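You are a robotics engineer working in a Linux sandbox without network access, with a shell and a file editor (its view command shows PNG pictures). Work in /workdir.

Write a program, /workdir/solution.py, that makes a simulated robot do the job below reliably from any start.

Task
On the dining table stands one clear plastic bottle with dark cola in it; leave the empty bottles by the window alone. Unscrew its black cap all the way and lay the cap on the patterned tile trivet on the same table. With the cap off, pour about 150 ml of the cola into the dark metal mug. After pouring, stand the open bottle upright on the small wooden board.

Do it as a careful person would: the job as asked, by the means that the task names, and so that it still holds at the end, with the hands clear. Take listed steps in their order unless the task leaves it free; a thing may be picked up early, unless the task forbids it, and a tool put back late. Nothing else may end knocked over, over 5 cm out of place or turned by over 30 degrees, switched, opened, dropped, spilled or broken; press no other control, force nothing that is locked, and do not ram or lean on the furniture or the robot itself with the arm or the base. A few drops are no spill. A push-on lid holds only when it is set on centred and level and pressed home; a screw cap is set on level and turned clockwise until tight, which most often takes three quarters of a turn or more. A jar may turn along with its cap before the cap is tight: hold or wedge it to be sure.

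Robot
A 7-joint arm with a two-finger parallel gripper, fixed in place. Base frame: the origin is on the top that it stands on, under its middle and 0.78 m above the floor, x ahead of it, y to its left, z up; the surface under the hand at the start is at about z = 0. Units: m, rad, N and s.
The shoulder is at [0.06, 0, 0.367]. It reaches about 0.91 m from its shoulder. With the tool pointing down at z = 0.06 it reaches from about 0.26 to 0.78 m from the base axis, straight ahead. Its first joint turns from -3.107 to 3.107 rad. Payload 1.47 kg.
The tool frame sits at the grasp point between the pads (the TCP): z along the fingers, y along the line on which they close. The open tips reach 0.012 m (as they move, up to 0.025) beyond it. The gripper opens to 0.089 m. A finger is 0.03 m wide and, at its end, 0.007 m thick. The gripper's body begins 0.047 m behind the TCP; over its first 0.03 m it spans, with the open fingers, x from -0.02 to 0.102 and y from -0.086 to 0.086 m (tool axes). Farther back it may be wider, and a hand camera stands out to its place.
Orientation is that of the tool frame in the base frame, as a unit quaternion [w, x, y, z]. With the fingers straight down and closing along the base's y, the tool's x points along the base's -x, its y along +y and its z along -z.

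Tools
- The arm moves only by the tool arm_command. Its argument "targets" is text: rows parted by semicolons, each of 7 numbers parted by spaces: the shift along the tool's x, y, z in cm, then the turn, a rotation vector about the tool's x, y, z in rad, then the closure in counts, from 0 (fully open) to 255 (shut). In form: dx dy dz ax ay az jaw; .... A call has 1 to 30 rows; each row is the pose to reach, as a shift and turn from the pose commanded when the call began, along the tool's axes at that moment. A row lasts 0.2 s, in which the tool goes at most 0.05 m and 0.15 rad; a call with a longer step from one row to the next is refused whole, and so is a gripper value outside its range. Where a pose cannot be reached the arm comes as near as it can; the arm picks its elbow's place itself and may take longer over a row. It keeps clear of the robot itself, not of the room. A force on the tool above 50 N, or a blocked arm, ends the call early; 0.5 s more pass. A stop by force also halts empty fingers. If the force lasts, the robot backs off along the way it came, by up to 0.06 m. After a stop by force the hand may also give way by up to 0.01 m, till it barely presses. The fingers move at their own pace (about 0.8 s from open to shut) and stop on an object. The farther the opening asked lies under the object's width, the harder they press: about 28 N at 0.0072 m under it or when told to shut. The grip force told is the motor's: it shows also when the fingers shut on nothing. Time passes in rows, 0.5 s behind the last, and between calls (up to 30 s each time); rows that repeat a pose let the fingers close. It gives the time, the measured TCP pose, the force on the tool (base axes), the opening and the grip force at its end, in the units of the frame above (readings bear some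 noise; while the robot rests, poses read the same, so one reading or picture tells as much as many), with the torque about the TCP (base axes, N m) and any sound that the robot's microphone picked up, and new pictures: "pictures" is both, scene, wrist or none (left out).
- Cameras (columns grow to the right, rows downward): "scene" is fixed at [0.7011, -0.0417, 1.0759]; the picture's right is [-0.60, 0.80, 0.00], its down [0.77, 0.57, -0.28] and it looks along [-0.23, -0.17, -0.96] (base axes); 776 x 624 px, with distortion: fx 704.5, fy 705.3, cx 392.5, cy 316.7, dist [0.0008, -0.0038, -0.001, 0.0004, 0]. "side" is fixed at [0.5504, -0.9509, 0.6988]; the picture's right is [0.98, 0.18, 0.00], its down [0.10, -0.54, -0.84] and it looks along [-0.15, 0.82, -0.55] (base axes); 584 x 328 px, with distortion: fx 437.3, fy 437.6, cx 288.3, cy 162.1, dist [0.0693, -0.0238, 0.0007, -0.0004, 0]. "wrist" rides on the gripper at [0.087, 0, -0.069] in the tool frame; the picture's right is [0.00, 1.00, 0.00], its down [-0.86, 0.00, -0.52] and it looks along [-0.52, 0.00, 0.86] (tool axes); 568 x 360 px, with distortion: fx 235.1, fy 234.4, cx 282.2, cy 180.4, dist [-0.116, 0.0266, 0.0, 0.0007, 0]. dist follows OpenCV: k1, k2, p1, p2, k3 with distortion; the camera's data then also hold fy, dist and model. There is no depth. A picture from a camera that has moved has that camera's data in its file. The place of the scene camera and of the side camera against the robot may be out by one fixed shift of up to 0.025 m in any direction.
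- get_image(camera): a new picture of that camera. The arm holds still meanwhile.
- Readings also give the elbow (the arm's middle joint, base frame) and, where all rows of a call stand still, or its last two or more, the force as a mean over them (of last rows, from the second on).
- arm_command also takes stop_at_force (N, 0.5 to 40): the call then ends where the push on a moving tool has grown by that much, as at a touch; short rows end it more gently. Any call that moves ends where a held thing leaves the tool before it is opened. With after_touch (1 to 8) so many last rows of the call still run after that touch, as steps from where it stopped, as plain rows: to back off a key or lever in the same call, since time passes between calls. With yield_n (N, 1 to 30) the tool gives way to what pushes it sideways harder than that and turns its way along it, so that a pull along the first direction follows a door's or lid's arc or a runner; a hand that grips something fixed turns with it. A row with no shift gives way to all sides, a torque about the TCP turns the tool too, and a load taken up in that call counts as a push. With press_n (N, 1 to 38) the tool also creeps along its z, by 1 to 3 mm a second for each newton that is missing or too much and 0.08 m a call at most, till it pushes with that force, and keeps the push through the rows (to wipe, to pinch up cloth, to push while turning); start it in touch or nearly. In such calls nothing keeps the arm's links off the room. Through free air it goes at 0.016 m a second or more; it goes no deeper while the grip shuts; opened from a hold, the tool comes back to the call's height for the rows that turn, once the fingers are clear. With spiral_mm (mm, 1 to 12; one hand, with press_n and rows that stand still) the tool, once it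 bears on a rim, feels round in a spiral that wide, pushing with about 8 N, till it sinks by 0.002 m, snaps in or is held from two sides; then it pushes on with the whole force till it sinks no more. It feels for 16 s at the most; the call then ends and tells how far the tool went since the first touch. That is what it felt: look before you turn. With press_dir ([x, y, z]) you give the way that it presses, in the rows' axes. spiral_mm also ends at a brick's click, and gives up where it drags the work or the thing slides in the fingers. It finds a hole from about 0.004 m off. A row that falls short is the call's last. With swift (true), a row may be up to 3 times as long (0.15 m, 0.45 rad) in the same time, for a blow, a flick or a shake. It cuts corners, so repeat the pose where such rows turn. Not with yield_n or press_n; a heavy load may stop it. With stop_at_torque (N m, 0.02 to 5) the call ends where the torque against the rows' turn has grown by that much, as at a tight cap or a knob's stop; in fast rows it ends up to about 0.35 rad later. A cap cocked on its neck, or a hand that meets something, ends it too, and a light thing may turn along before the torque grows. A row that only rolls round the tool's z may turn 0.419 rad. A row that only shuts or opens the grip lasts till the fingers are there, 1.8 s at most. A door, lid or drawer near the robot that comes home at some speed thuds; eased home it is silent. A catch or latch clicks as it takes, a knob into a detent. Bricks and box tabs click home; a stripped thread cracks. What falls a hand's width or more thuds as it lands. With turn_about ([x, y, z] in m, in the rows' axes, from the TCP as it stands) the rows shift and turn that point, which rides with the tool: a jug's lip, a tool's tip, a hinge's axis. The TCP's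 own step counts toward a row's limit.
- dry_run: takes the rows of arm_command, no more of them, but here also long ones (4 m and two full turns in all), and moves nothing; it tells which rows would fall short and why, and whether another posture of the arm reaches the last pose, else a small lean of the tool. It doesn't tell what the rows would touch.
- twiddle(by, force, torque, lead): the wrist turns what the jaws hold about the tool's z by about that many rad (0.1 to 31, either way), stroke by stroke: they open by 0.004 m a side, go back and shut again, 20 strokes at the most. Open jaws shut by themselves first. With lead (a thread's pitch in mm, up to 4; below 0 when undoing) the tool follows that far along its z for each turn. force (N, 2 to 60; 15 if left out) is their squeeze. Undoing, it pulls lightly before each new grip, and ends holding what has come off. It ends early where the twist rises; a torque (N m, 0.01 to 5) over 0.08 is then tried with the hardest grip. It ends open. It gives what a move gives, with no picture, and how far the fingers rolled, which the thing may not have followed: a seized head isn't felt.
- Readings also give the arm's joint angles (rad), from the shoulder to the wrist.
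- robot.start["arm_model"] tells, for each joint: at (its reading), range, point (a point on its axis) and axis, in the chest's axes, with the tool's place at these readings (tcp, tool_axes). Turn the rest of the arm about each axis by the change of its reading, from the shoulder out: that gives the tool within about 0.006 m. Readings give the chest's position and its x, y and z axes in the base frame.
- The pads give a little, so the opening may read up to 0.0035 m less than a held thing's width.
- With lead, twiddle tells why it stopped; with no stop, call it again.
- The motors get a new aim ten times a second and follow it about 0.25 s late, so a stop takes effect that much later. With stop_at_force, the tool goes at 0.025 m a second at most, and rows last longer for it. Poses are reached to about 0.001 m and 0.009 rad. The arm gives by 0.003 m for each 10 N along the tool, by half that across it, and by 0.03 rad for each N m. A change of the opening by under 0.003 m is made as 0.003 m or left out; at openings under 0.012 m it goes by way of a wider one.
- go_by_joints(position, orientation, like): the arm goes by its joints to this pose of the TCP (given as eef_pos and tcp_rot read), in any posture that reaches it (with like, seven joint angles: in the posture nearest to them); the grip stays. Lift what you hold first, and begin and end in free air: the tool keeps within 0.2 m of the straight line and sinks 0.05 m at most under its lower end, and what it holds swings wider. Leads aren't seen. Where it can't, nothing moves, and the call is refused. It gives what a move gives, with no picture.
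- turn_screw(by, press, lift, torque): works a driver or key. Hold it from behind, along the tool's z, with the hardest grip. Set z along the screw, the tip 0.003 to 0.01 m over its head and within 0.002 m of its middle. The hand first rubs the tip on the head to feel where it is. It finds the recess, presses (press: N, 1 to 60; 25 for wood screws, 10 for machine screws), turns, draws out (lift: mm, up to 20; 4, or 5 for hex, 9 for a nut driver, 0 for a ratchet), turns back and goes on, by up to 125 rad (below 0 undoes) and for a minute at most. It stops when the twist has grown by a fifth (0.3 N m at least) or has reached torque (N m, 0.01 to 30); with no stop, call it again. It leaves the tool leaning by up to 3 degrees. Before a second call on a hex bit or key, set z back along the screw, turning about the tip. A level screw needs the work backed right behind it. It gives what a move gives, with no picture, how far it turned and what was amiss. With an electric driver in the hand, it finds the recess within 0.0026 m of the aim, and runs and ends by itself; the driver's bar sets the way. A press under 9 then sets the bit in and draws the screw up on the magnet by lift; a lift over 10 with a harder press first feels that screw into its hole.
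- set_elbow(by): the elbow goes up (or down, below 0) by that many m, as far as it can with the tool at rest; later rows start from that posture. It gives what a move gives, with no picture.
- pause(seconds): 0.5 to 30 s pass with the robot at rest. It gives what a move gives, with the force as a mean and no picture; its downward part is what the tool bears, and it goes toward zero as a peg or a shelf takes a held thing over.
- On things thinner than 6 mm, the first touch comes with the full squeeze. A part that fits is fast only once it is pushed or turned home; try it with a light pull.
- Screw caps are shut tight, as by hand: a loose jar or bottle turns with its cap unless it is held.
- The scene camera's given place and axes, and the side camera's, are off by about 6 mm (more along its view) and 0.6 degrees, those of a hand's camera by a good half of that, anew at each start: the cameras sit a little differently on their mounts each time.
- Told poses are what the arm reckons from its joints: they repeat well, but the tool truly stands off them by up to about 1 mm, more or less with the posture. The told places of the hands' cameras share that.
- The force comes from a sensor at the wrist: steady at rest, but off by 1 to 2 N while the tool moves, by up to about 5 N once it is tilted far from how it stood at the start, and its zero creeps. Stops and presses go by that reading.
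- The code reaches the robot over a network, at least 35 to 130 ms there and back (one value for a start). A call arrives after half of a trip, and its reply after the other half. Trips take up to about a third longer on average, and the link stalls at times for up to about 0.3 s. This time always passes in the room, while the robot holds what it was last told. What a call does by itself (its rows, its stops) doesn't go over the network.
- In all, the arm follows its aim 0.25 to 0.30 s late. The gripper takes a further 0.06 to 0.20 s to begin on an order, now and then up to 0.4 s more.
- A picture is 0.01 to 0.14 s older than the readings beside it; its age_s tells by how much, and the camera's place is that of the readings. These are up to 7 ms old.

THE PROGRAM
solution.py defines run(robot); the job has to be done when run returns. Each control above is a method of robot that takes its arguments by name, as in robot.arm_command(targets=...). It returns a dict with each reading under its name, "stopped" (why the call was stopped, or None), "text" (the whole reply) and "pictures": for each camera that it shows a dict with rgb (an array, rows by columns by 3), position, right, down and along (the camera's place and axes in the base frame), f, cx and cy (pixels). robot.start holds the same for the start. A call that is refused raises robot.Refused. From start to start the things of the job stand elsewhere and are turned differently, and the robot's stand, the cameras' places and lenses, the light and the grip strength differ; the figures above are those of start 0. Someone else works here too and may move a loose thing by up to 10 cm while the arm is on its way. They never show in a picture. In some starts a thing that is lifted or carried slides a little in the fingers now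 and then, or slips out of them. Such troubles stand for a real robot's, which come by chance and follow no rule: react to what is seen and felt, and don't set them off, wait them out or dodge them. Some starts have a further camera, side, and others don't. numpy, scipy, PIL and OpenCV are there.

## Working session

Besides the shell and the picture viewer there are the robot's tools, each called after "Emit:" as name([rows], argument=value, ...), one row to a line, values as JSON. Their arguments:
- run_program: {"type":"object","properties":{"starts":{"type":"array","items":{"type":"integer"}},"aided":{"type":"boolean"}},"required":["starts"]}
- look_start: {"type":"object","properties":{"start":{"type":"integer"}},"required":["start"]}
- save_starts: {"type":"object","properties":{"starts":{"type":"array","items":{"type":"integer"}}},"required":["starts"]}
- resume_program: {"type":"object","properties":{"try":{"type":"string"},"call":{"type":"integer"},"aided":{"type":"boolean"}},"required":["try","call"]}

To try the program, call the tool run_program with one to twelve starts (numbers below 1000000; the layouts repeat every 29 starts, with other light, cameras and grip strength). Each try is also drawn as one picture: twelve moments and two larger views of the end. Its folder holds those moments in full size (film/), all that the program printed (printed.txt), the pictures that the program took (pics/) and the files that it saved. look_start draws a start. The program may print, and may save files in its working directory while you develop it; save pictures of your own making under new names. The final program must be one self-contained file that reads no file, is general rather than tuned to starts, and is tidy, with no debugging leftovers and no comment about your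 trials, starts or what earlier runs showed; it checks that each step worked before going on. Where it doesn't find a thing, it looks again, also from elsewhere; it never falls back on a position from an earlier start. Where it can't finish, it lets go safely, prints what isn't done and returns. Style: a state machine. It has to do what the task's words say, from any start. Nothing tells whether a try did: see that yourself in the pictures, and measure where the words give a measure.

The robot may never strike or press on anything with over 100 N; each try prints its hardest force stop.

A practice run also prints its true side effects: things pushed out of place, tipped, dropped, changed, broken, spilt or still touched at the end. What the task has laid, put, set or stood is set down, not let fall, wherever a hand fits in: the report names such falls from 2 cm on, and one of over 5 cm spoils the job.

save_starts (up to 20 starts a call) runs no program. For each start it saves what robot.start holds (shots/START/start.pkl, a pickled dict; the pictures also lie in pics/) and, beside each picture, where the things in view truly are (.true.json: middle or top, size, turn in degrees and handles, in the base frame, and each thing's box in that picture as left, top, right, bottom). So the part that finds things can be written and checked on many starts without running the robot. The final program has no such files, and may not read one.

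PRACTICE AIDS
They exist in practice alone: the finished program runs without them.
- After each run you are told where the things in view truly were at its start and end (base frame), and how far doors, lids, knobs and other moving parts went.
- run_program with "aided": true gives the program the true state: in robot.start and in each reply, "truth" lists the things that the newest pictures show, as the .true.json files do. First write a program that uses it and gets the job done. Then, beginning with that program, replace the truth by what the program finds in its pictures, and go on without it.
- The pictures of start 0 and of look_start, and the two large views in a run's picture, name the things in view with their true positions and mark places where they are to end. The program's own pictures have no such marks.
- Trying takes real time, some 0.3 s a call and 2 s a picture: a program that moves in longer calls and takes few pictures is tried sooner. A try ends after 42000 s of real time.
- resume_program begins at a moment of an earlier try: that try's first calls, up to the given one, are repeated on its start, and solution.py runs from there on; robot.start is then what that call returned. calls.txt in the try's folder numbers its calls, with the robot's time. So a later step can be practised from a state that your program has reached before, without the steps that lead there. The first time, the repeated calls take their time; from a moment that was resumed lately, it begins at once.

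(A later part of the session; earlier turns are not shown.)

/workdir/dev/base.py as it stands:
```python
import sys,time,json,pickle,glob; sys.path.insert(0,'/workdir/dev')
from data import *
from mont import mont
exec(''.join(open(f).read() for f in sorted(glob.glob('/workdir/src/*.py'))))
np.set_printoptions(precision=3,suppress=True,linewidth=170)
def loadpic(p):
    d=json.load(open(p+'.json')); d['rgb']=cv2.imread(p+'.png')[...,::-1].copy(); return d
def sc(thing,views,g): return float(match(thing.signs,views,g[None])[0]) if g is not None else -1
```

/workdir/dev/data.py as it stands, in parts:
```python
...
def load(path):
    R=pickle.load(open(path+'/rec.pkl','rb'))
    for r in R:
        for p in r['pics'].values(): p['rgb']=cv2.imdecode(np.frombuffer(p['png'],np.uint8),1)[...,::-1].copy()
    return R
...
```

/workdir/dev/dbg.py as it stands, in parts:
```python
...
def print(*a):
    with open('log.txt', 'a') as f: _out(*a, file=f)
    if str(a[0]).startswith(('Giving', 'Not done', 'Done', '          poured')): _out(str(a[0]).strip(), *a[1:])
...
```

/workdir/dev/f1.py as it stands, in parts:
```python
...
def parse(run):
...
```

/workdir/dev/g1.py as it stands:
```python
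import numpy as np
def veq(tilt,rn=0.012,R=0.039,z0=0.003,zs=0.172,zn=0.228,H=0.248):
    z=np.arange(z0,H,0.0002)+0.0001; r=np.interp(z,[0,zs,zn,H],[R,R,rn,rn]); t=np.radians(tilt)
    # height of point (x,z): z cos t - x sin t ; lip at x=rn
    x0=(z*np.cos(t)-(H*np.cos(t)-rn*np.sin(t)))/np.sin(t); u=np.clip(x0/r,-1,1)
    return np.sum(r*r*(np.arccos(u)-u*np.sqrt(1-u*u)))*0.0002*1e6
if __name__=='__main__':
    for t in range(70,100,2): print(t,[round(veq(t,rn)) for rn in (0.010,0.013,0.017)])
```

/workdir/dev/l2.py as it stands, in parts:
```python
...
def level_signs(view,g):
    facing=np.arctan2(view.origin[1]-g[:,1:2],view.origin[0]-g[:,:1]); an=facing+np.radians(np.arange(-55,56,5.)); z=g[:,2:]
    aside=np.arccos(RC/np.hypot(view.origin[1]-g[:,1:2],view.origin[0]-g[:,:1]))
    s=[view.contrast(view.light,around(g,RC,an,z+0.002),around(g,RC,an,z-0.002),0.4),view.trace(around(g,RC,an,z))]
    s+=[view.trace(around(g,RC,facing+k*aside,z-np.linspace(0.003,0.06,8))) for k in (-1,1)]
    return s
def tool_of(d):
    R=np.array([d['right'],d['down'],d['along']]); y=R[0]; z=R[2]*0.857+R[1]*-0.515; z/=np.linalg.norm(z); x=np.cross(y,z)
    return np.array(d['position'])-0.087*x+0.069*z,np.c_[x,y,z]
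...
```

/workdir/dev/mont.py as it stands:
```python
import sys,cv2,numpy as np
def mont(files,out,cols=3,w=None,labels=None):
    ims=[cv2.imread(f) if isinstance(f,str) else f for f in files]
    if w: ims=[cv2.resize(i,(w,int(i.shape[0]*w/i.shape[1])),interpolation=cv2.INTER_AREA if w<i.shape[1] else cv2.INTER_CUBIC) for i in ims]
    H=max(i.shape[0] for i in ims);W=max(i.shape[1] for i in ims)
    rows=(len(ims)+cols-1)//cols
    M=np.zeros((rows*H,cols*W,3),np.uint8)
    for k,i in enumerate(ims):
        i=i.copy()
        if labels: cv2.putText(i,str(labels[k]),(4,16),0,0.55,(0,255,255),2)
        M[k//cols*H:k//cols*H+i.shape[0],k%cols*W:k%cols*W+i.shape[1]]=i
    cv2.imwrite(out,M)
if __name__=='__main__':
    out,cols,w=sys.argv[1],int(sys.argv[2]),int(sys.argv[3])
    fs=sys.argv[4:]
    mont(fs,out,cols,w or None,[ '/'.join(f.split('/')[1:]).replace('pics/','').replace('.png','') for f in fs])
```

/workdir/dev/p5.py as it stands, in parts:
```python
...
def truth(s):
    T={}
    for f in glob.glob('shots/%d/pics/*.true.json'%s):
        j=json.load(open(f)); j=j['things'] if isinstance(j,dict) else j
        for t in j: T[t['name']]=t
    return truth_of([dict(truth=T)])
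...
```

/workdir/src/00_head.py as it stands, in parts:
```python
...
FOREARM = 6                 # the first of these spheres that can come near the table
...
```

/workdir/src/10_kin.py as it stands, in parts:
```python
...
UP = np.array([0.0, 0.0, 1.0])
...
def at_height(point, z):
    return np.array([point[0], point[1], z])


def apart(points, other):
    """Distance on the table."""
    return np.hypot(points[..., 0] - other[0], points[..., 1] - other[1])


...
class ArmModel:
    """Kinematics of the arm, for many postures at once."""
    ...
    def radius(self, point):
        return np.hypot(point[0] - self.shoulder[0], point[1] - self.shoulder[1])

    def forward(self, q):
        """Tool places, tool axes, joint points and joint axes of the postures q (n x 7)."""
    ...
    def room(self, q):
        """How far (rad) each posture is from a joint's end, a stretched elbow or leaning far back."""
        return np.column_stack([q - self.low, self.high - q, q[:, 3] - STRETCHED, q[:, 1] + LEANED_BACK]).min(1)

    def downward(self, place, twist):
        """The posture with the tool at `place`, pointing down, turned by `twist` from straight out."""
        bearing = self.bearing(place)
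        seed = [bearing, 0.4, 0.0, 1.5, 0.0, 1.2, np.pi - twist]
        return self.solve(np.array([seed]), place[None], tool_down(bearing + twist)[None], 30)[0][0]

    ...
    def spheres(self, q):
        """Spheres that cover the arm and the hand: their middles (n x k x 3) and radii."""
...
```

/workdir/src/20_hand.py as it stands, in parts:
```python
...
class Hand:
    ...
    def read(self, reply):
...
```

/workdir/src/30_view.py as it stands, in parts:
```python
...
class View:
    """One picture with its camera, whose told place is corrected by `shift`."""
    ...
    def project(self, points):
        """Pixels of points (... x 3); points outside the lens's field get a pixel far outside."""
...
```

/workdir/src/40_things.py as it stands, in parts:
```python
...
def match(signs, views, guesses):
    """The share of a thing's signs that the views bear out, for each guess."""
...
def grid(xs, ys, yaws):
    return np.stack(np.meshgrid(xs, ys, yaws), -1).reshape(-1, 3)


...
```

```bash
cd /workdir; cat > dev/f2.py <<'EOF'
import sys; sys.path.insert(0,'/workdir/dev')
from f1 import parse
from g1 import veq
import numpy as np
from scipy.optimize import least_squares
TT=np.arange(50,110,0.5)
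def timeline(run,first=None):
    R=parse(run); ev=[]
    for i,r in enumerate(R):
        if r['who'].startswith('tilt') or r['who'].startswith('follow<tilt'): ev.append(('m',R[i-1]['t'],r['t'],R[i+1]['tilt'] if i+1<len(R) else 0))
        elif r['who'].startswith('weigh') and ev: ev.append(('w',R[i-1]['t'],r['t'],-r['F'][2]))
    return ev
def sim(ev,V0,K,P,VE,lag=0.5,dt=0.05):
    ts=[ev[0][1]]; an=[0]
    for e in ev:
        if e[0]=='m': ts+=[max(e[1]+0.35,e[2]-0.25-0.2*np.ceil(abs(e[3]-an[-1])/3.5+.01)),e[2]-0.25]; an+=[an[-1],e[3]]
    T=np.arange(ts[0],ev[-1][2]+1,dt); ve=np.interp(np.interp(T,ts,an),TT,VE); V=np.empty(len(T)); v=V0
    for i,x in enumerate(ve):
        V[i]=v
        if v>x: v-=dt*K*((v-x)/100)**P
    return T,V
def resid(ev,V0,K,P,VE,lag,show=False):
    T,V=sim(ev,V0,K,P,VE); out=[]
    for a,b in zip(ev,ev[1:]):
        if b[0]=='w' and a[0]=='w':
            mod=np.interp(a[2]-lag,T,V)-np.interp(b[2]-lag,T,V); meas=100*(a[3]-b[3]); out.append((meas-mod)/2.3/np.sqrt(b[2]-a[2]))
            if show and mod>2: print('   t %.1f meas %.0f model %.1f'%(b[2],meas,mod))
    W=[e for e in ev if e[0]=='w']; off=np.array([100*e[3]-np.interp(e[2]-lag,T,V) for e in W])
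    return np.array(out),off,T,V
if __name__=='__main__':
    ev=timeline('runs/014_start40')
    for rn in (0.011,0.014,0.017):
        VE=np.array([veq(t,rn) for t in TT])
        for lag in (0.3,0.5):
            r=least_squares(lambda p: resid(ev,p[0],p[1],p[2],VE,lag)[0],[veq(78,rn),20,1.5],x_scale=[10,2,.1])
            res,off,T,V=resid(ev,*r.x,VE,lag)
            print(rn,lag,r.x.round(2),'chi %.1f/%d'%(2*r.cost,len(res)),'V',[round(np.interp(t,T,V)) for t in (170,313,365,408)],'off',off[::12].round())
    resid(ev,*r.x,VE,lag,True)
EOF
python3 dev/f2.py; python3 - <<'EOF'
exec(open('/workdir/dev/l2.py').read().split("if __name__")[0])
def lev1(path,back=0.0,dd=0.004):
    d=loadpic(path); v=View(d,None or 0.0); p,A=tool_of(d); a=A[:,2]*[1,1,0]; a/=np.linalg.norm(a); hold=p+back*A[:,2]; c=hold+dd*a-0.0023*A[:,1]
    G=grid([c[0]],[c[1]],hold[2]+np.arange(-.11,.04,.0002)); s=match(lambda v,g:level_signs(v,g)[:2],[v],G); return G[s.argmax(),2]-hold[2]+0.135,s.max()
for f in sorted(glob.glob('runs/014_start40/pics/*_wrist.png')): print(f,[ '%.4f %.2f'%lev1(f[:-4],0,dd) for dd in (0.001,0.004,0.007)])
for k in (73,113): print(k,'%.4f %.2f'%lev1('runs/013_start40/pics/%03d_wrist'%k,0.09))
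EOF
```

```text
0.011 0.3 [760.73  17.41   1.63] chi 183.0/154 V [761, 712, 566, 383] off [151. 120. 155. 125. 155. 156. 170. 174. 169. 133. 156. 190. 204. 203. 164.]
0.011 0.5 [769.43  11.95   1.86] chi 182.6/154 V [769, 719, 583, 406] off [143. 112. 147. 117. 147. 144. 159. 166. 162. 126. 149. 172. 187. 186. 141.]
0.014 0.3 [727.44  15.6    1.72] chi 185.1/154 V [727, 678, 529, 348] off [185. 154. 189. 159. 189. 188. 203. 208. 204. 167. 190. 227. 241. 240. 199.]
0.014 0.5 [738.87   9.9    2.02] chi 183.8/154 V [739, 688, 549, 373] off [173. 142. 177. 147. 177. 174. 188. 196. 193. 157. 180. 205. 221. 220. 174.]
0.017 0.3 [691.01  14.49   1.78] chi 187.7/154 V [691, 641, 489, 311] off [221. 190. 225. 195. 225. 224. 239. 245. 241. 204. 227. 266. 281. 280. 236.]
0.017 0.5 [704.54   8.62   2.13] chi 185.2/154 V [705, 653, 513, 338] off [207. 176. 211. 181. 211. 207. 222. 230. 228. 192. 215. 241. 257. 256. 209.]
   t 258.5 meas 6 model 3.7
   t 259.6 meas 8 model 3.6
   t 260.7 meas 3 model 3.2
   t 261.8 meas 2 model 2.9
   t 262.8 meas 1 model 2.4
   t 263.9 meas 2 model 2.4
   t 265.0 meas 1 model 2.1
   t 342.3 meas 26 model 26.5
   t 343.3 meas 18 model 17.7
   t 344.4 meas 9 model 14.9
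   t 345.5 meas 11 model 11.7
   t 346.6 meas 7 model 9.4
   t 347.6 meas 7 model 7.1
   t 348.7 meas 4 model 6.6
   t 349.8 meas 6 model 5.6
   t 350.8 meas 8 model 4.5
   t 392.2 meas 49 model 48.5
   t 393.2 meas 32 model 29.0
runs/014_start40/pics/126_wrist.png ['0.1338 0.50', '0.1390 0.61', '0.1438 0.58']
runs/014_start40/pics/134_wrist.png ['0.1340 0.49', '0.1394 0.63', '0.1444 0.61']
runs/014_start40/pics/263_wrist.png ['0.1238 0.72', '0.1284 0.79', '0.1330 0.83']
runs/014_start40/pics/267_wrist.png ['0.1244 0.71', '0.1288 0.80', '0.1334 0.84']
runs/014_start40/pics/272_wrist.png ['0.1244 0.71', '0.1288 0.80', '0.1334 0.84']
runs/014_start40/pics/314_wrist.png ['0.0992 0.58', '0.1028 0.70', '0.1050 0.80']
runs/014_start40/pics/349_wrist.png ['0.0690 0.63', '0.0692 0.73', '0.0696 0.82']
73 0.0254 0.10
113 0.1484 0.90
```

```bash
cd /workdir; python3 - <<'EOF'
import sys; sys.path.insert(0,'dev')
from f1 import *
st=pickle.load(open('shots/0/start.pkl','rb')); model=ArmModel(st)
R=parse('runs/014_start40'); segs=[[]]
for r in R:
    if r['who'].startswith('weigh'): segs[-1].append(r)
    elif segs[-1]: segs.append([])
for S in segs:
    if len(S)<3: continue
    z=model.forward(S[0]['q'][None])[1][0][:,2]; a=z*[1,1,0]; a/=np.linalg.norm(a); n=np.cross(UP,a)
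    print('tilt',S[0]['tilt'])
    print('  Fz',np.array([-100*r['F'][2] for r in S]).round().astype(int)[:20])
    print('  Mn',np.array([100*(r['M']@n)/0.16 for r in S]).round().astype(int)[:20])
    print('  Ms',np.array([100*((r['M']+np.cross(0.16*z,r['F']))@n)/0.16 for r in S]).round().astype(int)[:20])
EOF
```

```text
tilt None
  Fz [894 895 897 899 894 895]
  Mn [  7  16 -20  -7  -7   2]
  Ms [889 899 865 881 876 886]
tilt 54.77
  Fz [912 909 908 910 909 907 903 903]
  Mn [51 37 39 19 13 27 19 19]
  Ms [957 940 941 923 916 928 916 916]
tilt 57.93
  Fz [885 884 886 883 881 882 884 886]
  Mn [27 41 67 61 59 41 67 61]
  Ms [909 922 949 940 937 920 948 944]
tilt 61.18
  Fz [894 894 891 894 895 894 898 898]
  Mn [45 45 45 57 52 39 58 52]
  Ms [932 932 930 945 941 926 950 943]
tilt 63.97
  Fz [916 916 915 911 911 908 907 905]
  Mn [36 42 28 42 28 36 42 35]
  Ms [948 954 940 949 936 940 945 936]
tilt 66.91
  Fz [887 887 886 887 886 888 887 881]
  Mn [55 61 55 67 67 69 36 61]
  Ms [941 947 940 953 952 955 921 941]
tilt 70.14
  Fz [918 919 918 920 918 916 916 913 916 919 915 915 919 923 925 925 930 932]
  Mn [26 38 22 20 26 26 52 46 28 32 52 32 26 14 20 14  8  8]
  Ms [945 958 940 940 944 942 968 959 943 951 967 947 945 937 945 939 938 940]
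tilt 79.01
  Fz [915 909 901 898 896 895 893 892 892 894 890 892 894 895 892 892 893 895 894 894]
  Mn [16 22 22  9 41 28 16 17 17 23 16 -3 29 -3  9 16 23 29  3 16]
  Ms [931 931 923 908 937 923 909 909 909 917 905 889 923 892 901 907 916 924 897 909]
tilt 70.09
  Fz [867 866 863 862 861 860 861 863]
  Mn [15 34 40 32 26 53 40 14]
  Ms [882 899 902 894 887 913 901 877]
tilt 0.04
  Fz [844 845 845 844 839 841]
  Mn [ 2  8 16 16 16 -6]
  Ms [823 830 838 837 832 812]
tilt 54.51
  Fz [863 864 862 865]
  Mn [ 7 19  7  1]
  Ms [866 879 865 862]
tilt 76.31
  Fz [865 864 865 873 868 869 874 874]
  Mn [28 26 20 13 13 14 20  7]
  Ms [893 890 885 886 881 883 894 881]
tilt 83.87
  Fz [850 824 806 797 786 779 772 768 762 754]
  Mn [-26   7  -6 -12 -31 -18 -24 -36 -36  -4]
  Ms [824 831 801 786 755 762 749 732 726 750]
tilt 76.28
  Fz [749 745 745 746 742 745 748 749]
  Mn [ -7  -8   5  -2  18  -7   5 -26]
  Ms [745 739 753 747 763 741 756 726]
tilt 0.17
  Fz [770 772 770 771]
  Mn [-71 -76 -88 -71]
  Ms [694 690 676 694]
tilt 54.46
  Fz [721 735 733 733]
  Mn [  5  -2  -8 -20]
  Ms [723 730 722 709]
tilt 77.79
  Fz [781 783 779 776 769 769 769 769]
  Mn [-38 -46 -45 -32 -46 -14 -20 -32]
  Ms [744 739 736 745 725 757 750 738]
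tilt 90.34
  Fz [648 599 567]
  Mn [ -7  -6 -18]
  Ms [641 593 549]
tilt 77.93
  Fz [553 554 551 550 547 549 545 547]
  Mn [  3 -17  -4   3  -4  -4   9  -4]
  Ms [558 539 548 555 544 546 556 544]
tilt 0.23
  Fz [544 549 547 546]
  Mn [-20 -43 -38 -46]
  Ms [518 500 504 495]
```

```bash
cd /workdir
sed -e 's/ q \[.*\] / /' runs/013_start39/printed.txt | cut -c1-200 | sed -n '/grip_cap$/,/lay_cap$/p' | head -90
```

```text
  11.1 s  grip_cap
   . 25.7 swing<hover<grip_cap [0.691  0.1288 0.305 ] F [0.2 0.  0.2] M [0.01, 0.04, 0.0] w 0.0888 0.0  
      find bottle 1 reach 0.04 [0.6944 0.1227 0.    ] 0.69 d=0.007 
   . 27.3 roll<grip_cap [0.6912 0.1283 0.3048] F [0.2 0.3 0.2] M [-0.04, 0.03, 0.0] w 0.0888 0.1  
   . 28.7 roll<grip_cap [0.6916 0.1287 0.3055] F [-0.2  0.1 -0.2] M [-0.02, -0.04, 0.0] w 0.0888 0.0  
      find bottle 1 reach 0.04 [0.6916 0.1313 0.    ] 0.67 d=0.002 
   . 29.6 move<grip_cap [0.6926 0.1268 0.305 ] F [0.4 0.5 0.3] M [-0.07, 0.05, 0.0] w 0.0888 0.2  
   . 31.2 weigh<grip_cap [0.6926 0.1268 0.305 ] F [0.45 0.54 0.3 ] M [-0.11, 0.03, 0.0] w 0.0888 0.0  
   . 33.8 move<grip_cap [0.6928 0.1271 0.2565] F [0.3 0.  0.2] M [0.01, 0.05, 0.0] w 0.0888 0.0  
   . 35.9 move<grip<grip_cap [0.693  0.1269 0.2568] F [0.38 0.01 0.22] M [0.04, 0.06, 0.01] w 0.0377 27.1  
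  35.9 s  loosen_cap
   . 37.1 move<press_centred<loosen_cap [0.6956 0.1274 0.2572] F [-3.09 -0.34 13.47] M [0.04, 0.41, 0.01] w 0.0377 27.9  
   . 38.2 move<press_centred<loosen_cap [0.6952 0.1272 0.2571] F [-3.75 -0.39 23.17] M [0.16, 0.21, 0.02] w 0.0377 27.4  
   . 39.4 move<press_centred<loosen_cap [0.6944 0.1274 0.2569] F [-3.3  -0.15 23.95] M [0.25, 0.06, 0.04] w 0.0377 28.1  
   . 40.8 move<press_centred<loosen_cap [0.6932 0.1269 0.2566] F [-3.08  0.08 24.66] M [-0.01, 0.06, -0.01] w 0.0377 27.4  
   . 42.0 move<press_centred<loosen_cap [0.6931 0.1269 0.2566] F [ 1.38  0.57 23.94] M [0.0, 0.0, 0.0] w 0.0377 27.7  
   . 42.8 roll<loosen_cap [0.6922 0.1269 0.2558] F [-2.2  0.1 23.1] M [0.06, 0.04, -0.21] w 0.0377 27.5  
   . 43.8 roll<loosen_cap [0.6925 0.1263 0.2557] F [ 0.9 -0.3 22.6] M [0.02, 0.17, -0.31] w 0.0377 28.0  
   . 45.0 move<press_centred<loosen_cap [0.6912 0.1268 0.2557] F [3.74 0.19 7.67] M [-0.21, -0.45, 0.05] w 0.0377 27.4  
   . 46.1 move<press_centred<loosen_cap [0.6922 0.1265 0.2558] F [3.38 0.08 3.33] M [-0.13, -0.64, 0.07] w 0.0377 27.1  
   . 47.3 move<press_centred<loosen_cap [0.6923 0.1264 0.2559] F [1.94 0.22 3.53] M [-0.26, -0.39, 0.06] w 0.0377 27.5  
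   . 48.5 move<press_centred<loosen_cap [0.693  0.126  0.2559] F [ 0.68 -0.19  3.64] M [-0.2, -0.36, 0.0] w 0.0377 27.5  
  48.5 s  unscrew_cap
   . 49.3 move<unscrew_cap [0.6927 0.1261 0.2558] F [ 0.5 -0.6  3.3] M [-0.35, -0.23, -0.01] w 0.0377 27.5  
   . 50.9 roll<unscrew_cap [0.6909 0.1274 0.2557] F [ 0.6 -0.1  2.3] M [-0.22, 0.13, 0.01] w 0.0372 27.2  
   . 51.7 move<unscrew_cap [0.6924 0.1276 0.2558] F [-2.9 -0.5  4.5] M [-0.16, 0.27, -0.01] w 0.0377 27.7  
   . 53.4 roll<unscrew_cap [0.6936 0.1265 0.2558] F [ 0.5 -1.4  2.7] M [-0.05, 0.03, 0.0] w 0.0372 26.8  
   . 54.6 move<grip<unscrew_cap [0.6934 0.1274 0.2547] F [ 0.29 -0.4   0.73] M [0.02, -0.01, 0.0] w 0.0545 0.0  
   . 56.1 roll<unscrew_cap [0.6934 0.1272 0.2549] F [ 0.7 -0.1  0. ] M [0.02, 0.1, 0.0] w 0.0545 0.0  
   . 57.7 roll<unscrew_cap [0.6931 0.1272 0.2537] F [ 0.  -0.2 -0.1] M [0.04, -0.01, 0.0] w 0.0545 0.1  
   . 59.4 move<grip<unscrew_cap [0.6928 0.127  0.2549] F [ 0.53 -0.5   0.12] M [-0.03, 0.03, 0.0] w 0.0372 27.4  
   . 60.2 move<unscrew_cap [0.6933 0.1279 0.2549] F [-0.6 -1.1  0.9] M [0.19, 0.16, 0.03] w 0.0372 27.3  
   . 61.9 roll<unscrew_cap [0.6936 0.1274 0.2546] F [-2.2 -0.2  3.9] M [-0.14, 0.27, -0.07] w 0.0372 27.3  
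   . 62.7 move<unscrew_cap [0.6933 0.1275 0.2546] F [ 0.2 -0.1  2.9] M [-0.16, 0.21, 0.04] w 0.0372 27.2  
   . 64.5 roll<unscrew_cap [0.6936 0.1269 0.2556] F [-1.5 -0.6  4. ] M [-0.11, 0.01, -0.04] w 0.0372 27.5  
   . 65.7 move<unscrew_cap [0.6925 0.1267 0.2602] F [ 0.   0.1 -7.2] M [-0.01, 0.0, 0.0] w 0.0372 26.8  
   . 67.2 weigh<unscrew_cap [0.6927 0.1265 0.2633] F [ 0.07 -0.04 -7.26] M [-0.02, -0.01, 0.0] w 0.0372 27.7  
   . 68.4 move<unscrew_cap [0.6937 0.1273 0.2558] F [ 0.2  0.3 -7.3] M [-0.04, 0.01, 0.0] w 0.0372 26.6  
   . 69.8 move<grip<unscrew_cap [0.6943 0.1277 0.2565] F [ 0.09  0.05 -2.41] M [0.0, 0.02, 0.0] w 0.0883 0.1  
  69.8 s  survey
   . 71.1 move<rise<survey [0.694  0.127  0.3294] F [0.1 0.  0.3] M [0.0, 0.01, 0.0] w 0.0883 0.1  
   . 76.2 swing<hover<survey [0.2721 0.2905 0.4994] F [ 0.1 -0.1 -0.2] M [0.03, 0.02, 0.0] w 0.0883 0.0  
   . 78.6 swing<hover<survey [0.3987 0.1208 0.4995] F [0.2 0.2 0. ] M [-0.03, 0.04, 0.0] w 0.0883 0.0  
   . 80.4 swing<hover<survey [ 0.4075 -0.0921  0.4999] F [ 0.2  0.6 -0.5] M [-0.09, 0.03, -0.01] w 0.0883 0.1  
      find bottle 3 reach 0.14 [0.6834 0.1278 0.    ] 0.54 d=0.010 
      find mug 3 reach 0.14 [0.6073 0.3891 0.    ] 0.71 d=0.004 
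      find board 3 reach 0.14 [0.3942 0.4523 0.7767] 0.85 d=0.003 
      find trivet 3 reach 0.14 [0.322  0.0717 0.1309] 0.94 d=0.003 
      find mug 1 reach 0.03 [0.6083 0.3861 0.    ] 0.78 d=0.003 
      find mug 1 reach 0.07 [0.6233 0.3766 0.    ] 0.91 d=0.020 
      find mug 1 reach 0.03 [0.6061 0.3899 0.    ] 0.78 d=0.001 
      find mug 1 reach 0.07 [0.6233 0.3766 0.    ] 0.91 d=0.020 
      find mug 1 reach 0.03 [0.6061 0.3921 0.    ] 0.65 d=0.003 
      find mug 1 reach 0.07 [0.6233 0.3766 0.    ] 0.91 d=0.020 
      find board 1 reach 0.03 [0.3948 0.4487 0.7767] 0.87 d=0.004 
      find board 1 reach 0.07 [0.4112 0.4369 0.7941] 0.89 d=0.023 
      find board 1 reach 0.03 [0.3942 0.4523 0.7767] 0.86 d=0.000 
      find board 1 reach 0.07 [0.4112 0.4363 0.7767] 0.89 d=0.023 
      find board 1 reach 0.03 [0.3948 0.4565 0.7767] 0.85 d=0.004 
      find board 1 reach 0.07 [0.4118 0.4369 0.7767] 0.89 d=0.023 
  80.4 s  grip_cap
   . 86.7 swing<hover<grip_cap [0.6829 0.1275 0.3051] F [0. 0. 0.] M [0.01, 0.0, 0.0] w 0.0883 0.0  
      find bottle 1 reach 0.04 [0.6822 0.13   0.    ] 0.66 d=0.003 
   . 88.3 roll<grip_cap [0.6834 0.1275 0.305 ] F [-0.2 -0.2  0.1] M [0.03, -0.02, -0.01] w 0.0883 0.1  
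   . 89.7 roll<grip_cap [0.6831 0.1276 0.305 ] F [0.4 0.4 0.2] M [-0.05, 0.05, 0.01] w 0.0883 0.2  
      find bottle 1 reach 0.04 [0.6842 0.1312 0.    ] 0.62 d=0.003 
   . 90.6 move<grip_cap [0.6838 0.1302 0.3048] F [-0.3  0.   0.1] M [0.01, -0.05, 0.0] w 0.0883 0.1  
   . 92.2 weigh<grip_cap [0.6837 0.1304 0.3048] F [0.01 0.04 0.08] M [-0.03, -0.02, 0.01] w 0.0883 0.0  
   . 94.8 move<grip_cap [0.6832 0.1309 0.2574] F [0.3 0.1 0.4] M [-0.01, 0.04, 0.01] w 0.0883 0.0  
   . 96.9 move<grip<grip_cap [0.6834 0.13   0.2572] F [ 0.49 -0.5   0.  ] M [0.01, 0.05, 0.01] w 0.0367 27.5  
  96.9 s  loosen_cap
   . 98.1 move<press_centred<loosen_cap [0.6865 0.1312 0.2572] F [-3.67 -1.42 17.44] M [-0.07, 0.39, 0.01] w 0.0367 27.2  
   . 99.2 move<press_centred<loosen_cap [0.6861 0.1313 0.2568] F [-5.07 -1.08 31.  ] M [0.09, 0.41, 0.04] w 0.0367 27.2  
   . 100.5 move<press_centred<loosen_cap [0.6852 0.131  0.2567] F [-3.87 -0.9  33.78] M [0.21, 0.08, 0.0] w 0.0367 27.7  
   . 101.6 move<press_centred<loosen_cap [0.6838 0.1298 0.2563] F [-3.45 -1.53 34.34] M [0.08, -0.08, -0.04] w 0.0367 27.6  
   . 102.8 move<press_centred<loosen_cap [0.6839 0.1299 0.2562] F [-1.5  -0.8  35.25] M [0.18, 0.0, -0.04] w 0.0367 27.3  
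   . 104.0 move<press_centred<loosen_cap [0.684  0.1299 0.2561] F [-0.53 -1.48 34.75] M [0.08, -0.15, -0.03] w 0.0367 27.7  
   . 105.2 move<press_centred<loosen_cap [0.684 0.13  0.256] F [ 1.98 -0.64 34.06] M [0.09, -0.1, -0.04] w 0.0367 27.6  
   . 106.4 move<press_centred<loosen_cap [0.684  0.13   0.2559] F [ 1.37 -0.67 35.15] M [0.12, -0.12, -0.08] w 0.0367 27.9  
   . 107.6 move<press_centred<loosen_cap [0.684  0.13   0.2559] F [ 1.47 -0.78 34.69] M [0.04, -0.13, -0.02] w 0.0367 27.4  
   . 108.8 move<press_centred<loosen_cap [0.684  0.13   0.2558] F [ 2.41 -1.47 35.04] M [0.04, -0.12, -0.01] w 0.0367 27.2  
   . 109.5 roll<loosen_cap [0.684  0.1301 0.2559] F [ 4.  -1.1 33.2] M [0.12, -0.12, -0.08] w 0.0367 27.4  
   . 110.3 roll<loosen_cap [0.6839 0.1302 0.256 ] F [ 2.2 -1.1 34.4] M [0.09, -0.04, -0.08] w 0.0367 26.8  
   . 111.5 move<press_centred<loosen_cap [0.6805 0.1304 0.2563] F [ 6.01 -0.28 11.82] M [-0.03, -0.84, 0.0] w 0.0367 27.0  
   . 112.7 move<press_centred<loosen_cap [0.682  0.1304 0.2561] F [5.04 0.16 4.37] M [-0.07, -0.8, 0.0] w 0.0367 27.5  
   . 113.9 move<press_centred<loosen_cap [0.6828 0.1311 0.256 ] F [ 3.98 -0.41  2.95] M [-0.15, -0.53, 0.02] w 0.0367 26.9  
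   . 115.1 move<press_centred<loosen_cap [0.6823 0.1308 0.2561] F [2.45 0.12 4.15] M [-0.08, -0.29, 0.02] w 0.0367 27.4  
   . 116.3 move<press_centred<loosen_cap [0.6829 0.1311 0.256 ] F [1.23 0.37 3.71] M [-0.11, -0.14, 0.0] w 0.0367 27.2  
 116.3 s  unscrew_cap
   . 117.1 move<unscrew_cap [0.6827 0.1307 0.256 ] F [1.3 1.4 4.4] M [-0.1, 0.11, 0.0] w 0.0367 27.1  
```

```bash
cd /workdir; for s in 32 36 41 42 55; do grep "find trivet" runs/013_start$s/printed.txt | head -1; grep -B2 Giving runs/013_start$s/printed.txt | head -1 | cut -c1-220; done; cat dev/p5.py; cat dev/data.py
```

```text
      find trivet 3 reach 0.6 [0.2923 0.1057 0.0436] 0.85 d=0.152 
  76.5 s  lay_cap
      find trivet 3 reach 0.6 [0.2871 0.106  0.1309] 0.96 d=0.212 
  80.2 s  lay_cap
      find trivet 3 reach 0.6 [0.2869 0.1035 0.1309] 0.96 d=0.154 
  85.1 s  lay_cap
      find trivet 3 reach 0.6 [0.2887 0.1057 0.1396] 0.87 d=0.183 
  68.7 s  lay_cap
      find trivet 3 reach 0.6 [0.2913 0.1078 0.096 ] 0.82 d=0.160 
  73.5 s  lay_cap
exec(open('dev/base.py').read())
def truth(s):
    T={}
    for f in glob.glob('shots/%d/pics/*.true.json'%s):
        j=json.load(open(f)); j=j['things'] if isinstance(j,dict) else j
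        for t in j: T[t['name']]=t
    return truth_of([dict(truth=T)])
def side_postures(M,ways):
    seeds=np.array([[M.bearing(w.poses[0][0])-0.1*np.sign(w.choice),0.1,0,2.0,2.0*np.sign(w.choice),1.1,0.7*np.sign(w.choice)] for w in ways])
    return M.solve(seeds,np.array([w.poses[0][0] for w in ways]),np.array([w.poses[0][1] for w in ways]),40)[0]
def gap(M,q,way,obs):
    for p,R in way.poses[:2]:
        q=M.solve(q,p[None],R[None],20)[0]
    c,r=M.spheres(q); c=c[0,FOREARM:]; r=r[FOREARM:]
    return (np.hypot(np.maximum(apart(c,obs[1][0])-0.068,0),np.maximum(c[:,2]-0.13,0))-r).min()
if __name__=='__main__':
  for s in range(29):
    M=ArmModel(pickle.load(open('shots/%d/start.pkl'%s,'rb'))); T=truth(s); t0=time.time()
    obs=[(T['mug'],MUG_RADIUS,MUG_TOP),(T['mug'],HANDLE_REACH,HANDLE_TOP),(M.shoulder,0.09,0.45),(M.shoulder,0.2,0.1)]
    G=grasp_ways(M,T['bottle']); P=pour_ways(M,T['mug']); S=stand_ways(M,np.r_[T["board"],T["yaw"]]); Q=side_postures(M,G)
    i=best_way(M,Q,G,[P,S],obs); t1=time.time()-t0; q,m1=rate_ways(M,Q[i:i+1],[G[i]],obs)
    j=best_way(M,q.repeat(len(P),0),P,[S],obs); q2,m2=rate_ways(M,q,[P[j]],obs)
    k=best_way(M,q2.repeat(len(S),0),S,[],obs); q3,m3=rate_ways(M,q2,[S[k]],obs) if k is not None else (0,-9)
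    A=np.degrees(APPROACHES).round()
    print(s,'grasp',A[i],m1,'pour',A[j//2],j%2,m2,'stand',None if k is None else (int(A[k%16]),int(k//16)),m3,'%.1fs'%t1,"gap %.3f"%gap(M,q2,S[k],obs))
import pickle,glob,cv2,numpy as np
def load(path):
    R=pickle.load(open(path+'/rec.pkl','rb'))
    for r in R:
        for p in r['pics'].values(): p['rgb']=cv2.imdecode(np.frombuffer(p['png'],np.uint8),1)[...,::-1].copy()
    return R
def truth_of(R):
    T={}
    for r in R: T.update(r['truth'])
    b=T['soda bottle']; y=np.radians(b['yaw']); m=T['middle pewter measure']; my=np.radians(m['yaw'])
    bc=np.array(b['centre'][:2]); rot=np.array([[np.cos(y),-np.sin(y)],[np.sin(y),np.cos(y)]])
    return dict(bottle=bc,mug=np.array(m['centre'][:2])-0.014*np.array([np.cos(my),np.sin(my)]),board=np.array(T['small board']['centre'][:2]),
                trivet=np.array(T['tile trivet']['centre'][:2]) if 'tile trivet' in T else bc+rot@[-0.30,0.22],yaw=y,mugyaw=my)
```

```bash
cd /workdir; python3 - <<'EOF'
import sys; sys.path.insert(0,'dev')
from f1 import *
for run in sorted(glob.glob('runs/013_*'))+['runs/012_start1']:
    R=parse(run); print(run, 'grip force', open(run+'/printed.txt').read().split('move<grip<grip_cap')[1].split(' w ')[1][:12])
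    print('   loosen',' '.join('[z%.1f Fz%.0f Mz%.2f]'%(1000*r['p'][2],r['F'][2],r['M'][2]) for r in R if r['who'].startswith('roll<loosen')))
    print('   unscrew',' '.join('[z%.1f F%.0f/%.0f Mz%.2f]'%(1000*r['p'][2],np.hypot(*r['F'][:2]),r['F'][2],r['M'][2]) for r in R if r['who'].startswith('roll<unscrew') and r['w']<0.045))
    print('   lift',' '.join('[z%.1f Fz%.1f]'%(1000*r['p'][2],r['F'][2]) for r in R if r['who'].startswith('weigh<unscrew')))
    L=[l for l in open(run+'/printed.txt') if 'find bottle' in l]; print('   bottle',[l.split('[')[1].split(']')[0][:14] for l in L[1:5]])
EOF
```

```text
runs/013_start29 grip force 0.0371 27.3 
   loosen [z257.6 Fz25 Mz-0.21] [z257.8 Fz25 Mz-0.08]
   unscrew [z259.1 F1/3 Mz-0.03] [z259.9 F2/3 Mz-0.03] [z257.9 F1/3 Mz-0.02] [z257.7 F2/3 Mz-0.02]
   lift [z266.2 Fz-0.5]
   bottle [' 0.5758 -0.451', ' 0.5826 -0.449', ' 0.5756 -0.447', ' 0.5892 -0.449']
runs/013_start32 grip force 0.0372 27.7 
   loosen [z257.1 Fz24 Mz-0.17] [z257.4 Fz26 Mz-0.07]
   unscrew [z258.7 F2/5 Mz-0.02] [z259.7 F2/4 Mz-0.04] [z257.3 F2/5 Mz-0.01] [z257.2 F2/3 Mz0.00]
   lift [z265.6 Fz-0.1]
   bottle ['0.6584 0.1588 ', '0.6586 0.1662 ']
runs/013_start34 grip force 0.0377 27.8 
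   loosen [z257.2 Fz26 Mz-0.21] [z257.4 Fz25 Mz-0.09]
   unscrew [z258.3 F1/4 Mz-0.03] [z259.7 F1/4 Mz-0.06] [z256.9 F2/3 Mz-0.02] [z256.9 F2/3 Mz-0.01]
   lift [z265.7 Fz0.3]
   bottle ['0.7282 0.0944 ', '0.7268 0.0892 ', '0.7209 0.0906 ', '0.7337 0.1034 ']
runs/013_start36 grip force 0.0372 28.2 
   loosen [z257.2 Fz25 Mz-0.20] [z257.4 Fz26 Mz-0.07]
   unscrew [z258.4 F1/4 Mz-0.04] [z260.0 F1/2 Mz-0.03] [z257.2 F2/4 Mz-0.01] [z257.1 F1/2 Mz0.00]
   lift [z265.0 Fz-0.0]
   bottle ['0.6614 0.1614 ', '0.6548 0.162  ']
runs/013_start37 grip force 0.0374 27.5 
   loosen [z257.3 Fz24 Mz-0.19] [z257.5 Fz24 Mz-0.08]
   unscrew [z258.6 F2/4 Mz-0.02] [z259.8 F1/5 Mz-0.04] [z256.7 F2/3 Mz0.00] [z256.5 F2/3 Mz0.00]
   lift [z263.8 Fz-0.4]
   bottle ['0.692  0.1258 ', '0.6932 0.1278 ', '0.6918 0.1284 ', '0.708 0.125 0.']
runs/013_start38 grip force 0.0378 27.6 
   loosen [z257.0 Fz25 Mz-0.20] [z257.2 Fz25 Mz-0.07]
   unscrew [z258.6 F1/5 Mz-0.02] [z259.5 F1/4 Mz-0.04] [z257.4 F2/3 Mz0.00] [z257.6 F2/3 Mz-0.02]
   lift [z265.3 Fz-0.4]
   bottle ['0.728  0.0918 ', '0.7276 0.0902 ', '0.723  0.0894 ', '0.7364 0.1056 ']
runs/013_start39 grip force 0.0377 27.1 
   loosen [z255.8 Fz23 Mz-0.21] [z255.7 Fz23 Mz-0.31] [z255.9 Fz33 Mz-0.08] [z256.0 Fz34 Mz-0.08]
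   unscrew [z255.7 F1/2 Mz0.01] [z255.8 F1/3 Mz0.00] [z254.6 F2/4 Mz-0.07] [z255.6 F2/4 Mz-0.04] [z257.1 F0/3 Mz-0.03] [z257.3 F1/4 Mz-0.01] [z255.5 F1/4 Mz-0.01] [z255.6 F1/3 Mz0.00]
   lift [z263.3 Fz-7.3] [z263.4 Fz-0.4]
   bottle ['0.6944 0.1227 ', '0.6916 0.1313 ', '0.6834 0.1278 ', '0.6822 0.13   ']
runs/013_start40 grip force 0.0375 27.3 
   loosen [z257.3 Fz26 Mz-0.20] [z257.5 Fz25 Mz-0.08]
   unscrew [z259.0 F2/4 Mz-0.03] [z259.8 F1/3 Mz-0.04] [z256.6 F1/3 Mz0.00] [z256.7 F2/3 Mz0.00]
   lift [z264.5 Fz-0.5]
   bottle ['0.691  0.0576 ', '0.6948 0.053  ', '0.6905 0.0541 ', '0.7041 0.0651 ']
runs/013_start41 grip force 0.0372 27.9 
   loosen [z256.6 Fz24 Mz-0.38] [z256.9 Fz24 Mz-0.12]
   unscrew [z258.0 F1/4 Mz-0.02] [z259.3 F2/4 Mz-0.03] [z258.0 F1/4 Mz0.00] [z258.0 F1/3 Mz0.01]
   lift [z266.3 Fz-0.3]
   bottle ['0.658  0.1624 ', '0.6562 0.1616 ']
runs/013_start42 grip force 0.0372 28.7 
   loosen [z257.1 Fz26 Mz-0.22] [z257.2 Fz25 Mz-0.09]
   unscrew [z258.3 F0/5 Mz-0.05] [z259.8 F1/4 Mz-0.04] [z258.3 F1/3 Mz-0.02] [z258.3 F2/3 Mz-0.02]
   lift [z267.2 Fz0.1]
   bottle ['0.6582 0.1614 ', '0.655 0.164 0.']
runs/013_start53 grip force 0.0374 27.3 
   loosen [z257.3 Fz25 Mz-0.19] [z257.5 Fz24 Mz-0.06]
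   unscrew [z258.7 F1/4 Mz-0.02] [z259.8 F2/3 Mz-0.02] [z257.3 F2/3 Mz-0.01] [z258.0 F3/4 Mz-0.01]
   lift [z264.3 Fz-0.4]
   bottle ['0.6915 0.1276 ', '0.6945 0.1282 ', '0.6948 0.1227 ', '0.702  0.1377 ']
runs/013_start55 grip force 0.0372 27.6 
   loosen [z256.0 Fz23 Mz-0.38] [z256.2 Fz22 Mz-0.15]
   unscrew [z257.2 F1/4 Mz-0.04] [z258.3 F2/4 Mz-0.04] [z256.5 F2/4 Mz-0.02] [z256.7 F1/3 Mz-0.01]
   lift [z264.9 Fz-0.2]
   bottle ['0.6574 0.1625 ', '0.6572 0.1633 ']
runs/012_start1 grip force 0.0376 27.8 
   loosen [z256.7 Fz25 Mz-0.18] [z256.9 Fz26 Mz-0.07]
   unscrew [z258.4 F1/4 Mz-0.03] [z259.7 F1/4 Mz0.00] [z258.0 F1/3 Mz-0.01] [z258.6 F1/4 Mz-0.02]
   lift [z266.0 Fz-0.4]
   bottle ['0.6923 0.1224 ', '0.6933 0.1314 ', '0.6958 0.1211 ', '0.7054 0.1325 ']
```

```bash
cd /workdir; cat > dev/p8.py <<'EOF'
exec(open('dev/p5.py').read().split("if __name__")[0])
M=ArmModel(pickle.load(open('shots/3/start.pkl','rb'))); print(M.shoulder,M.points,M.low,M.high)
for s in range(29):
    T=truth(s); print(s,'bottle',T['bottle'],'trivet',T['trivet'],'r=%.3f'%M.radius(T['trivet']),'mug',T['mug'],'board',T['board'],'r=%.3f'%M.radius(T['board']))
t=np.array([0.2871,0.106,0.037])
for tw in (0.4,0.4+np.pi/2,0.4+np.pi,0.4-np.pi/2):
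  for z in (0.3,0.15,0.037):
    q=M.downward(at_height(t,z),tw); c,r=M.spheres(q[None]); print(tw,z,q,M.room(q[None]),np.linalg.norm(M.forward(q[None])[0][0]-at_height(t,z)).round(4))
    print('    gaps',(np.hypot(np.maximum(apart(c[0],M.shoulder)-0.2,0),np.maximum(c[0,:,2]-0.1,0))-r)[FOREARM:].round(2))
EOF
python3 dev/p8.py; ls runs/013_start32/film
```

```text
[ 0.06  -0.     0.367] [[ 0.06  -0.     0.367]
 [ 0.06  -0.     0.367]
 [ 0.075  0.02   0.659]
 [ 0.1    0.066  0.654]
 [ 0.271  0.369  0.7  ]
 [ 0.271  0.369  0.7  ]
 [ 0.308  0.436  0.603]] [-3.054 -2.025 -3.054 -0.052 -3.054 -1.658 -3.054] [3.054 2.059 3.054 3.159 3.054 3.107 3.054]
0 bottle [ 0.58 -0.45] trivet [ 0.28 -0.23] r=0.318 mug [ 0.63  -0.176] board [ 0.6  -0.01] r=0.540
1 bottle [0.693 0.127] trivet [0.325 0.07 ] r=0.275 mug [0.513 0.321] board [0.396 0.452] r=0.563
2 bottle [0.693 0.127] trivet [0.325 0.07 ] r=0.275 mug [0.509 0.313] board [0.396 0.452] r=0.563
3 bottle [0.658 0.163] trivet [0.29  0.106] r=0.254 mug [0.406 0.315] board [0.361 0.488] r=0.573
4 bottle [0.693 0.127] trivet [0.325 0.07 ] r=0.275 mug [0.581 0.348] board [0.396 0.452] r=0.563
5 bottle [0.728 0.092] trivet [0.361 0.035] r=0.303 mug [0.296 0.261] board [0.431 0.417] r=0.558
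6 bottle [0.693 0.127] trivet [0.325 0.071] r=0.274 mug [0.57  0.339] board [0.396 0.452] r=0.563
7 bottle [0.658 0.163] trivet [0.29  0.106] r=0.253 mug [0.405 0.296] board [0.361 0.488] r=0.573
8 bottle [0.693 0.127] trivet [0.325 0.07 ] r=0.275 mug [0.545 0.367] board [0.396 0.453] r=0.564
9 bottle [0.728 0.092] trivet [0.36  0.035] r=0.302 mug [0.279 0.258] board [0.431 0.417] r=0.558
10 bottle [0.693 0.127] trivet [0.325 0.071] r=0.274 mug [0.607 0.389] board [0.396 0.452] r=0.563
11 bottle [0.693 0.056] trivet [ 0.325 -0.001] r=0.265 mug [0.552 0.269] board [0.396 0.382] r=0.509
12 bottle [0.658 0.163] trivet [0.29  0.106] r=0.254 mug [0.528 0.436] board [0.361 0.488] r=0.573
13 bottle [0.658 0.163] trivet [0.29  0.106] r=0.254 mug [0.256 0.364] board [0.361 0.488] r=0.573
14 bottle [0.658 0.163] trivet [0.29  0.106] r=0.254 mug [0.501 0.387] board [0.361 0.488] r=0.573
15 bottle [0.693 0.127] trivet [0.325 0.071] r=0.274 mug [0.549 0.394] board [0.396 0.452] r=0.563
16 bottle [0.658 0.163] trivet [0.29  0.106] r=0.254 mug [0.499 0.384] board [0.361 0.488] r=0.573
17 bottle [0.693 0.127] trivet [0.325 0.07 ] r=0.275 mug [0.545 0.4  ] board [0.396 0.452] r=0.563
18 bottle [0.728 0.092] trivet [0.36  0.035] r=0.302 mug [0.617 0.385] board [0.431 0.417] r=0.558
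19 bottle [0.728 0.092] trivet [0.36  0.035] r=0.302 mug [0.66  0.323] board [0.431 0.417] r=0.558
20 bottle [0.693 0.127] trivet [0.325 0.07 ] r=0.275 mug [0.501 0.277] board [0.396 0.452] r=0.563
21 bottle [0.658 0.163] trivet [0.29  0.106] r=0.254 mug [0.187 0.327] board [0.361 0.488] r=0.573
22 bottle [0.693 0.127] trivet [0.325 0.071] r=0.274 mug [0.555 0.328] board [0.396 0.452] r=0.563
23 bottle [0.693 0.127] trivet [0.325 0.07 ] r=0.275 mug [0.494 0.275] board [0.396 0.452] r=0.563
24 bottle [0.693 0.127] trivet [0.325 0.071] r=0.274 mug [0.487 0.315] board [0.396 0.452] r=0.563
25 bottle [0.693 0.127] trivet [0.325 0.07 ] r=0.275 mug [0.251 0.295] board [0.396 0.452] r=0.563
26 bottle [0.658 0.163] trivet [0.29  0.106] r=0.254 mug [0.529 0.383] board [0.361 0.488] r=0.573
27 bottle [0.693 0.057] trivet [0.325 0.   ] r=0.265 mug [0.57 0.32] board [0.396 0.382] r=0.509
28 bottle [0.693 0.127] trivet [0.325 0.07 ] r=0.275 mug [0.543 0.276] board [0.396 0.452] r=0.563
0.4 0.3 [ 0.437 -0.788  0.     2.765 -0.     1.164  2.742] [0.112] 0.0
    gaps [0.4  0.39 0.38 0.4  0.36 0.31 0.27 0.23 0.23 0.19 0.2  0.25 0.27 0.27 0.16 0.13]
0.4 0.15 [ 0.437 -0.377  0.     3.013  0.     0.506  2.741] [0.146] 0.0
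    gaps [ 0.33  0.28  0.23  0.25  0.21  0.16  0.12  0.08  0.09  0.05  0.07  0.1   0.12  0.14  0.03 -0.02]
0.4 0.037 [ 0.437  0.292  0.001  2.958  0.    -0.108  2.741] [0.201] 0.0
    gaps [ 0.25  0.19  0.12  0.14  0.1   0.06  0.02 -0.01  0.03  0.01  0.05 -0.01  0.01  0.06  0.01 -0.04]
1.9707963267948965 0.3 [ 0.437 -0.787 -0.     2.765 -0.     1.164  1.171] [0.113] 0.0
    gaps [0.4  0.39 0.38 0.4  0.36 0.31 0.27 0.22 0.24 0.19 0.21 0.27 0.28 0.26 0.16 0.16]
1.9707963267948965 0.15 [ 0.437 -0.377 -0.     3.013 -0.     0.506  1.17 ] [0.146] 0.0
    gaps [0.33 0.28 0.23 0.25 0.21 0.16 0.12 0.07 0.11 0.04 0.09 0.13 0.14 0.12 0.03 0.06]
1.9707963267948965 0.037 [ 0.436  0.292  0.001  2.958  0.001 -0.108  1.17 ] [0.201] 0.0
    gaps [ 0.25  0.19  0.12  0.14  0.1   0.06  0.02 -0.03  0.05 -0.03  0.07  0.07  0.06  0.02  0.01  0.05]
3.541592653589793 0.3 [ 0.437 -0.787 -0.     2.764 -0.     1.164 -0.4  ] [0.113] 0.0
    gaps [0.4  0.39 0.38 0.4  0.36 0.31 0.27 0.23 0.23 0.2  0.19 0.28 0.29 0.26 0.16 0.18]
3.541592653589793 0.15 [ 0.437 -0.377 -0.     3.013 -0.     0.506 -0.4  ] [0.146] 0.0
    gaps [0.33 0.28 0.23 0.25 0.21 0.16 0.12 0.09 0.08 0.07 0.05 0.16 0.15 0.11 0.03 0.1 ]
3.541592653589793 0.037 [ 0.436  0.292  0.001  2.958  0.001 -0.108 -0.401] [0.201] 0.0
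    gaps [ 0.25  0.19  0.12  0.14  0.1   0.06  0.02  0.03 -0.01  0.05  0.01  0.11  0.08  0.    0.01  0.09]
-1.1707963267948966 0.3 [-1.141 -1.768  0.854  2.624  1.012  2.082  3.054] [-0.868] 0.0001
    gaps [0.31 0.35 0.38 0.4  0.36 0.31 0.27 0.24 0.22 0.21 0.19 0.25 0.27 0.27 0.16 0.14]
-1.1707963267948966 0.15 [-0.634 -0.977  1.323  2.909  1.186  1.05   3.054] [-0.077] 0.0004
    gaps [ 0.3   0.27  0.23  0.25  0.21  0.16  0.12  0.1   0.07  0.08  0.04  0.1   0.12  0.13  0.03 -0.02]
-1.1707963267948966 0.037 [ 0.923  0.348 -0.169  2.79   1.455  0.058  3.054] [0.] 0.0002
    gaps [ 0.25  0.19  0.12  0.14  0.1   0.06  0.02  0.05 -0.03  0.07 -0.02 -0.    0.02  0.05  0.01 -0.03]
00_0s.png
01_7s.png
02_9s.png
03_11s.png
04_29s.png
05_34s.png
06_46s.png
07_51s.png
08_57s.png
09_64s.png
10_75s.png
11_78s.png
```

View /workdir/runs/013_start32/pics/010_scene.png

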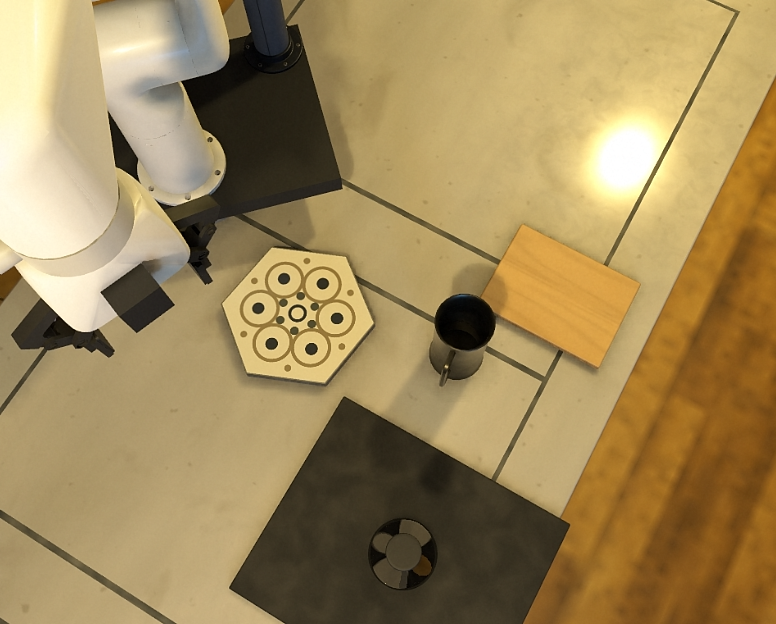

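```bash
cd /workdir; python3 - <<'EOF'
exec(open('/workdir/dev/base.py').read())
ims=[];lab=[]
for k in (95,155,192,209):
    d=loadpic('runs/013_start34/pics/%03d_scene'%k); v=View(d); c=v.project(np.array([[0.36,0.28,0.22]]))[0].astype(int)
    im=d['rgb'][max(c[1]-130,0):c[1]+130,c[0]-130:c[0]+130,::-1]; im=cv2.resize((255*(im/255.)**0.7).astype(np.uint8),None,fx=2,fy=2,interpolation=cv2.INTER_CUBIC); ims.append(im); lab.append(str(k))
mont(ims,'view/a.png',4,None,lab)
EOF
```

```text
(no output)
```

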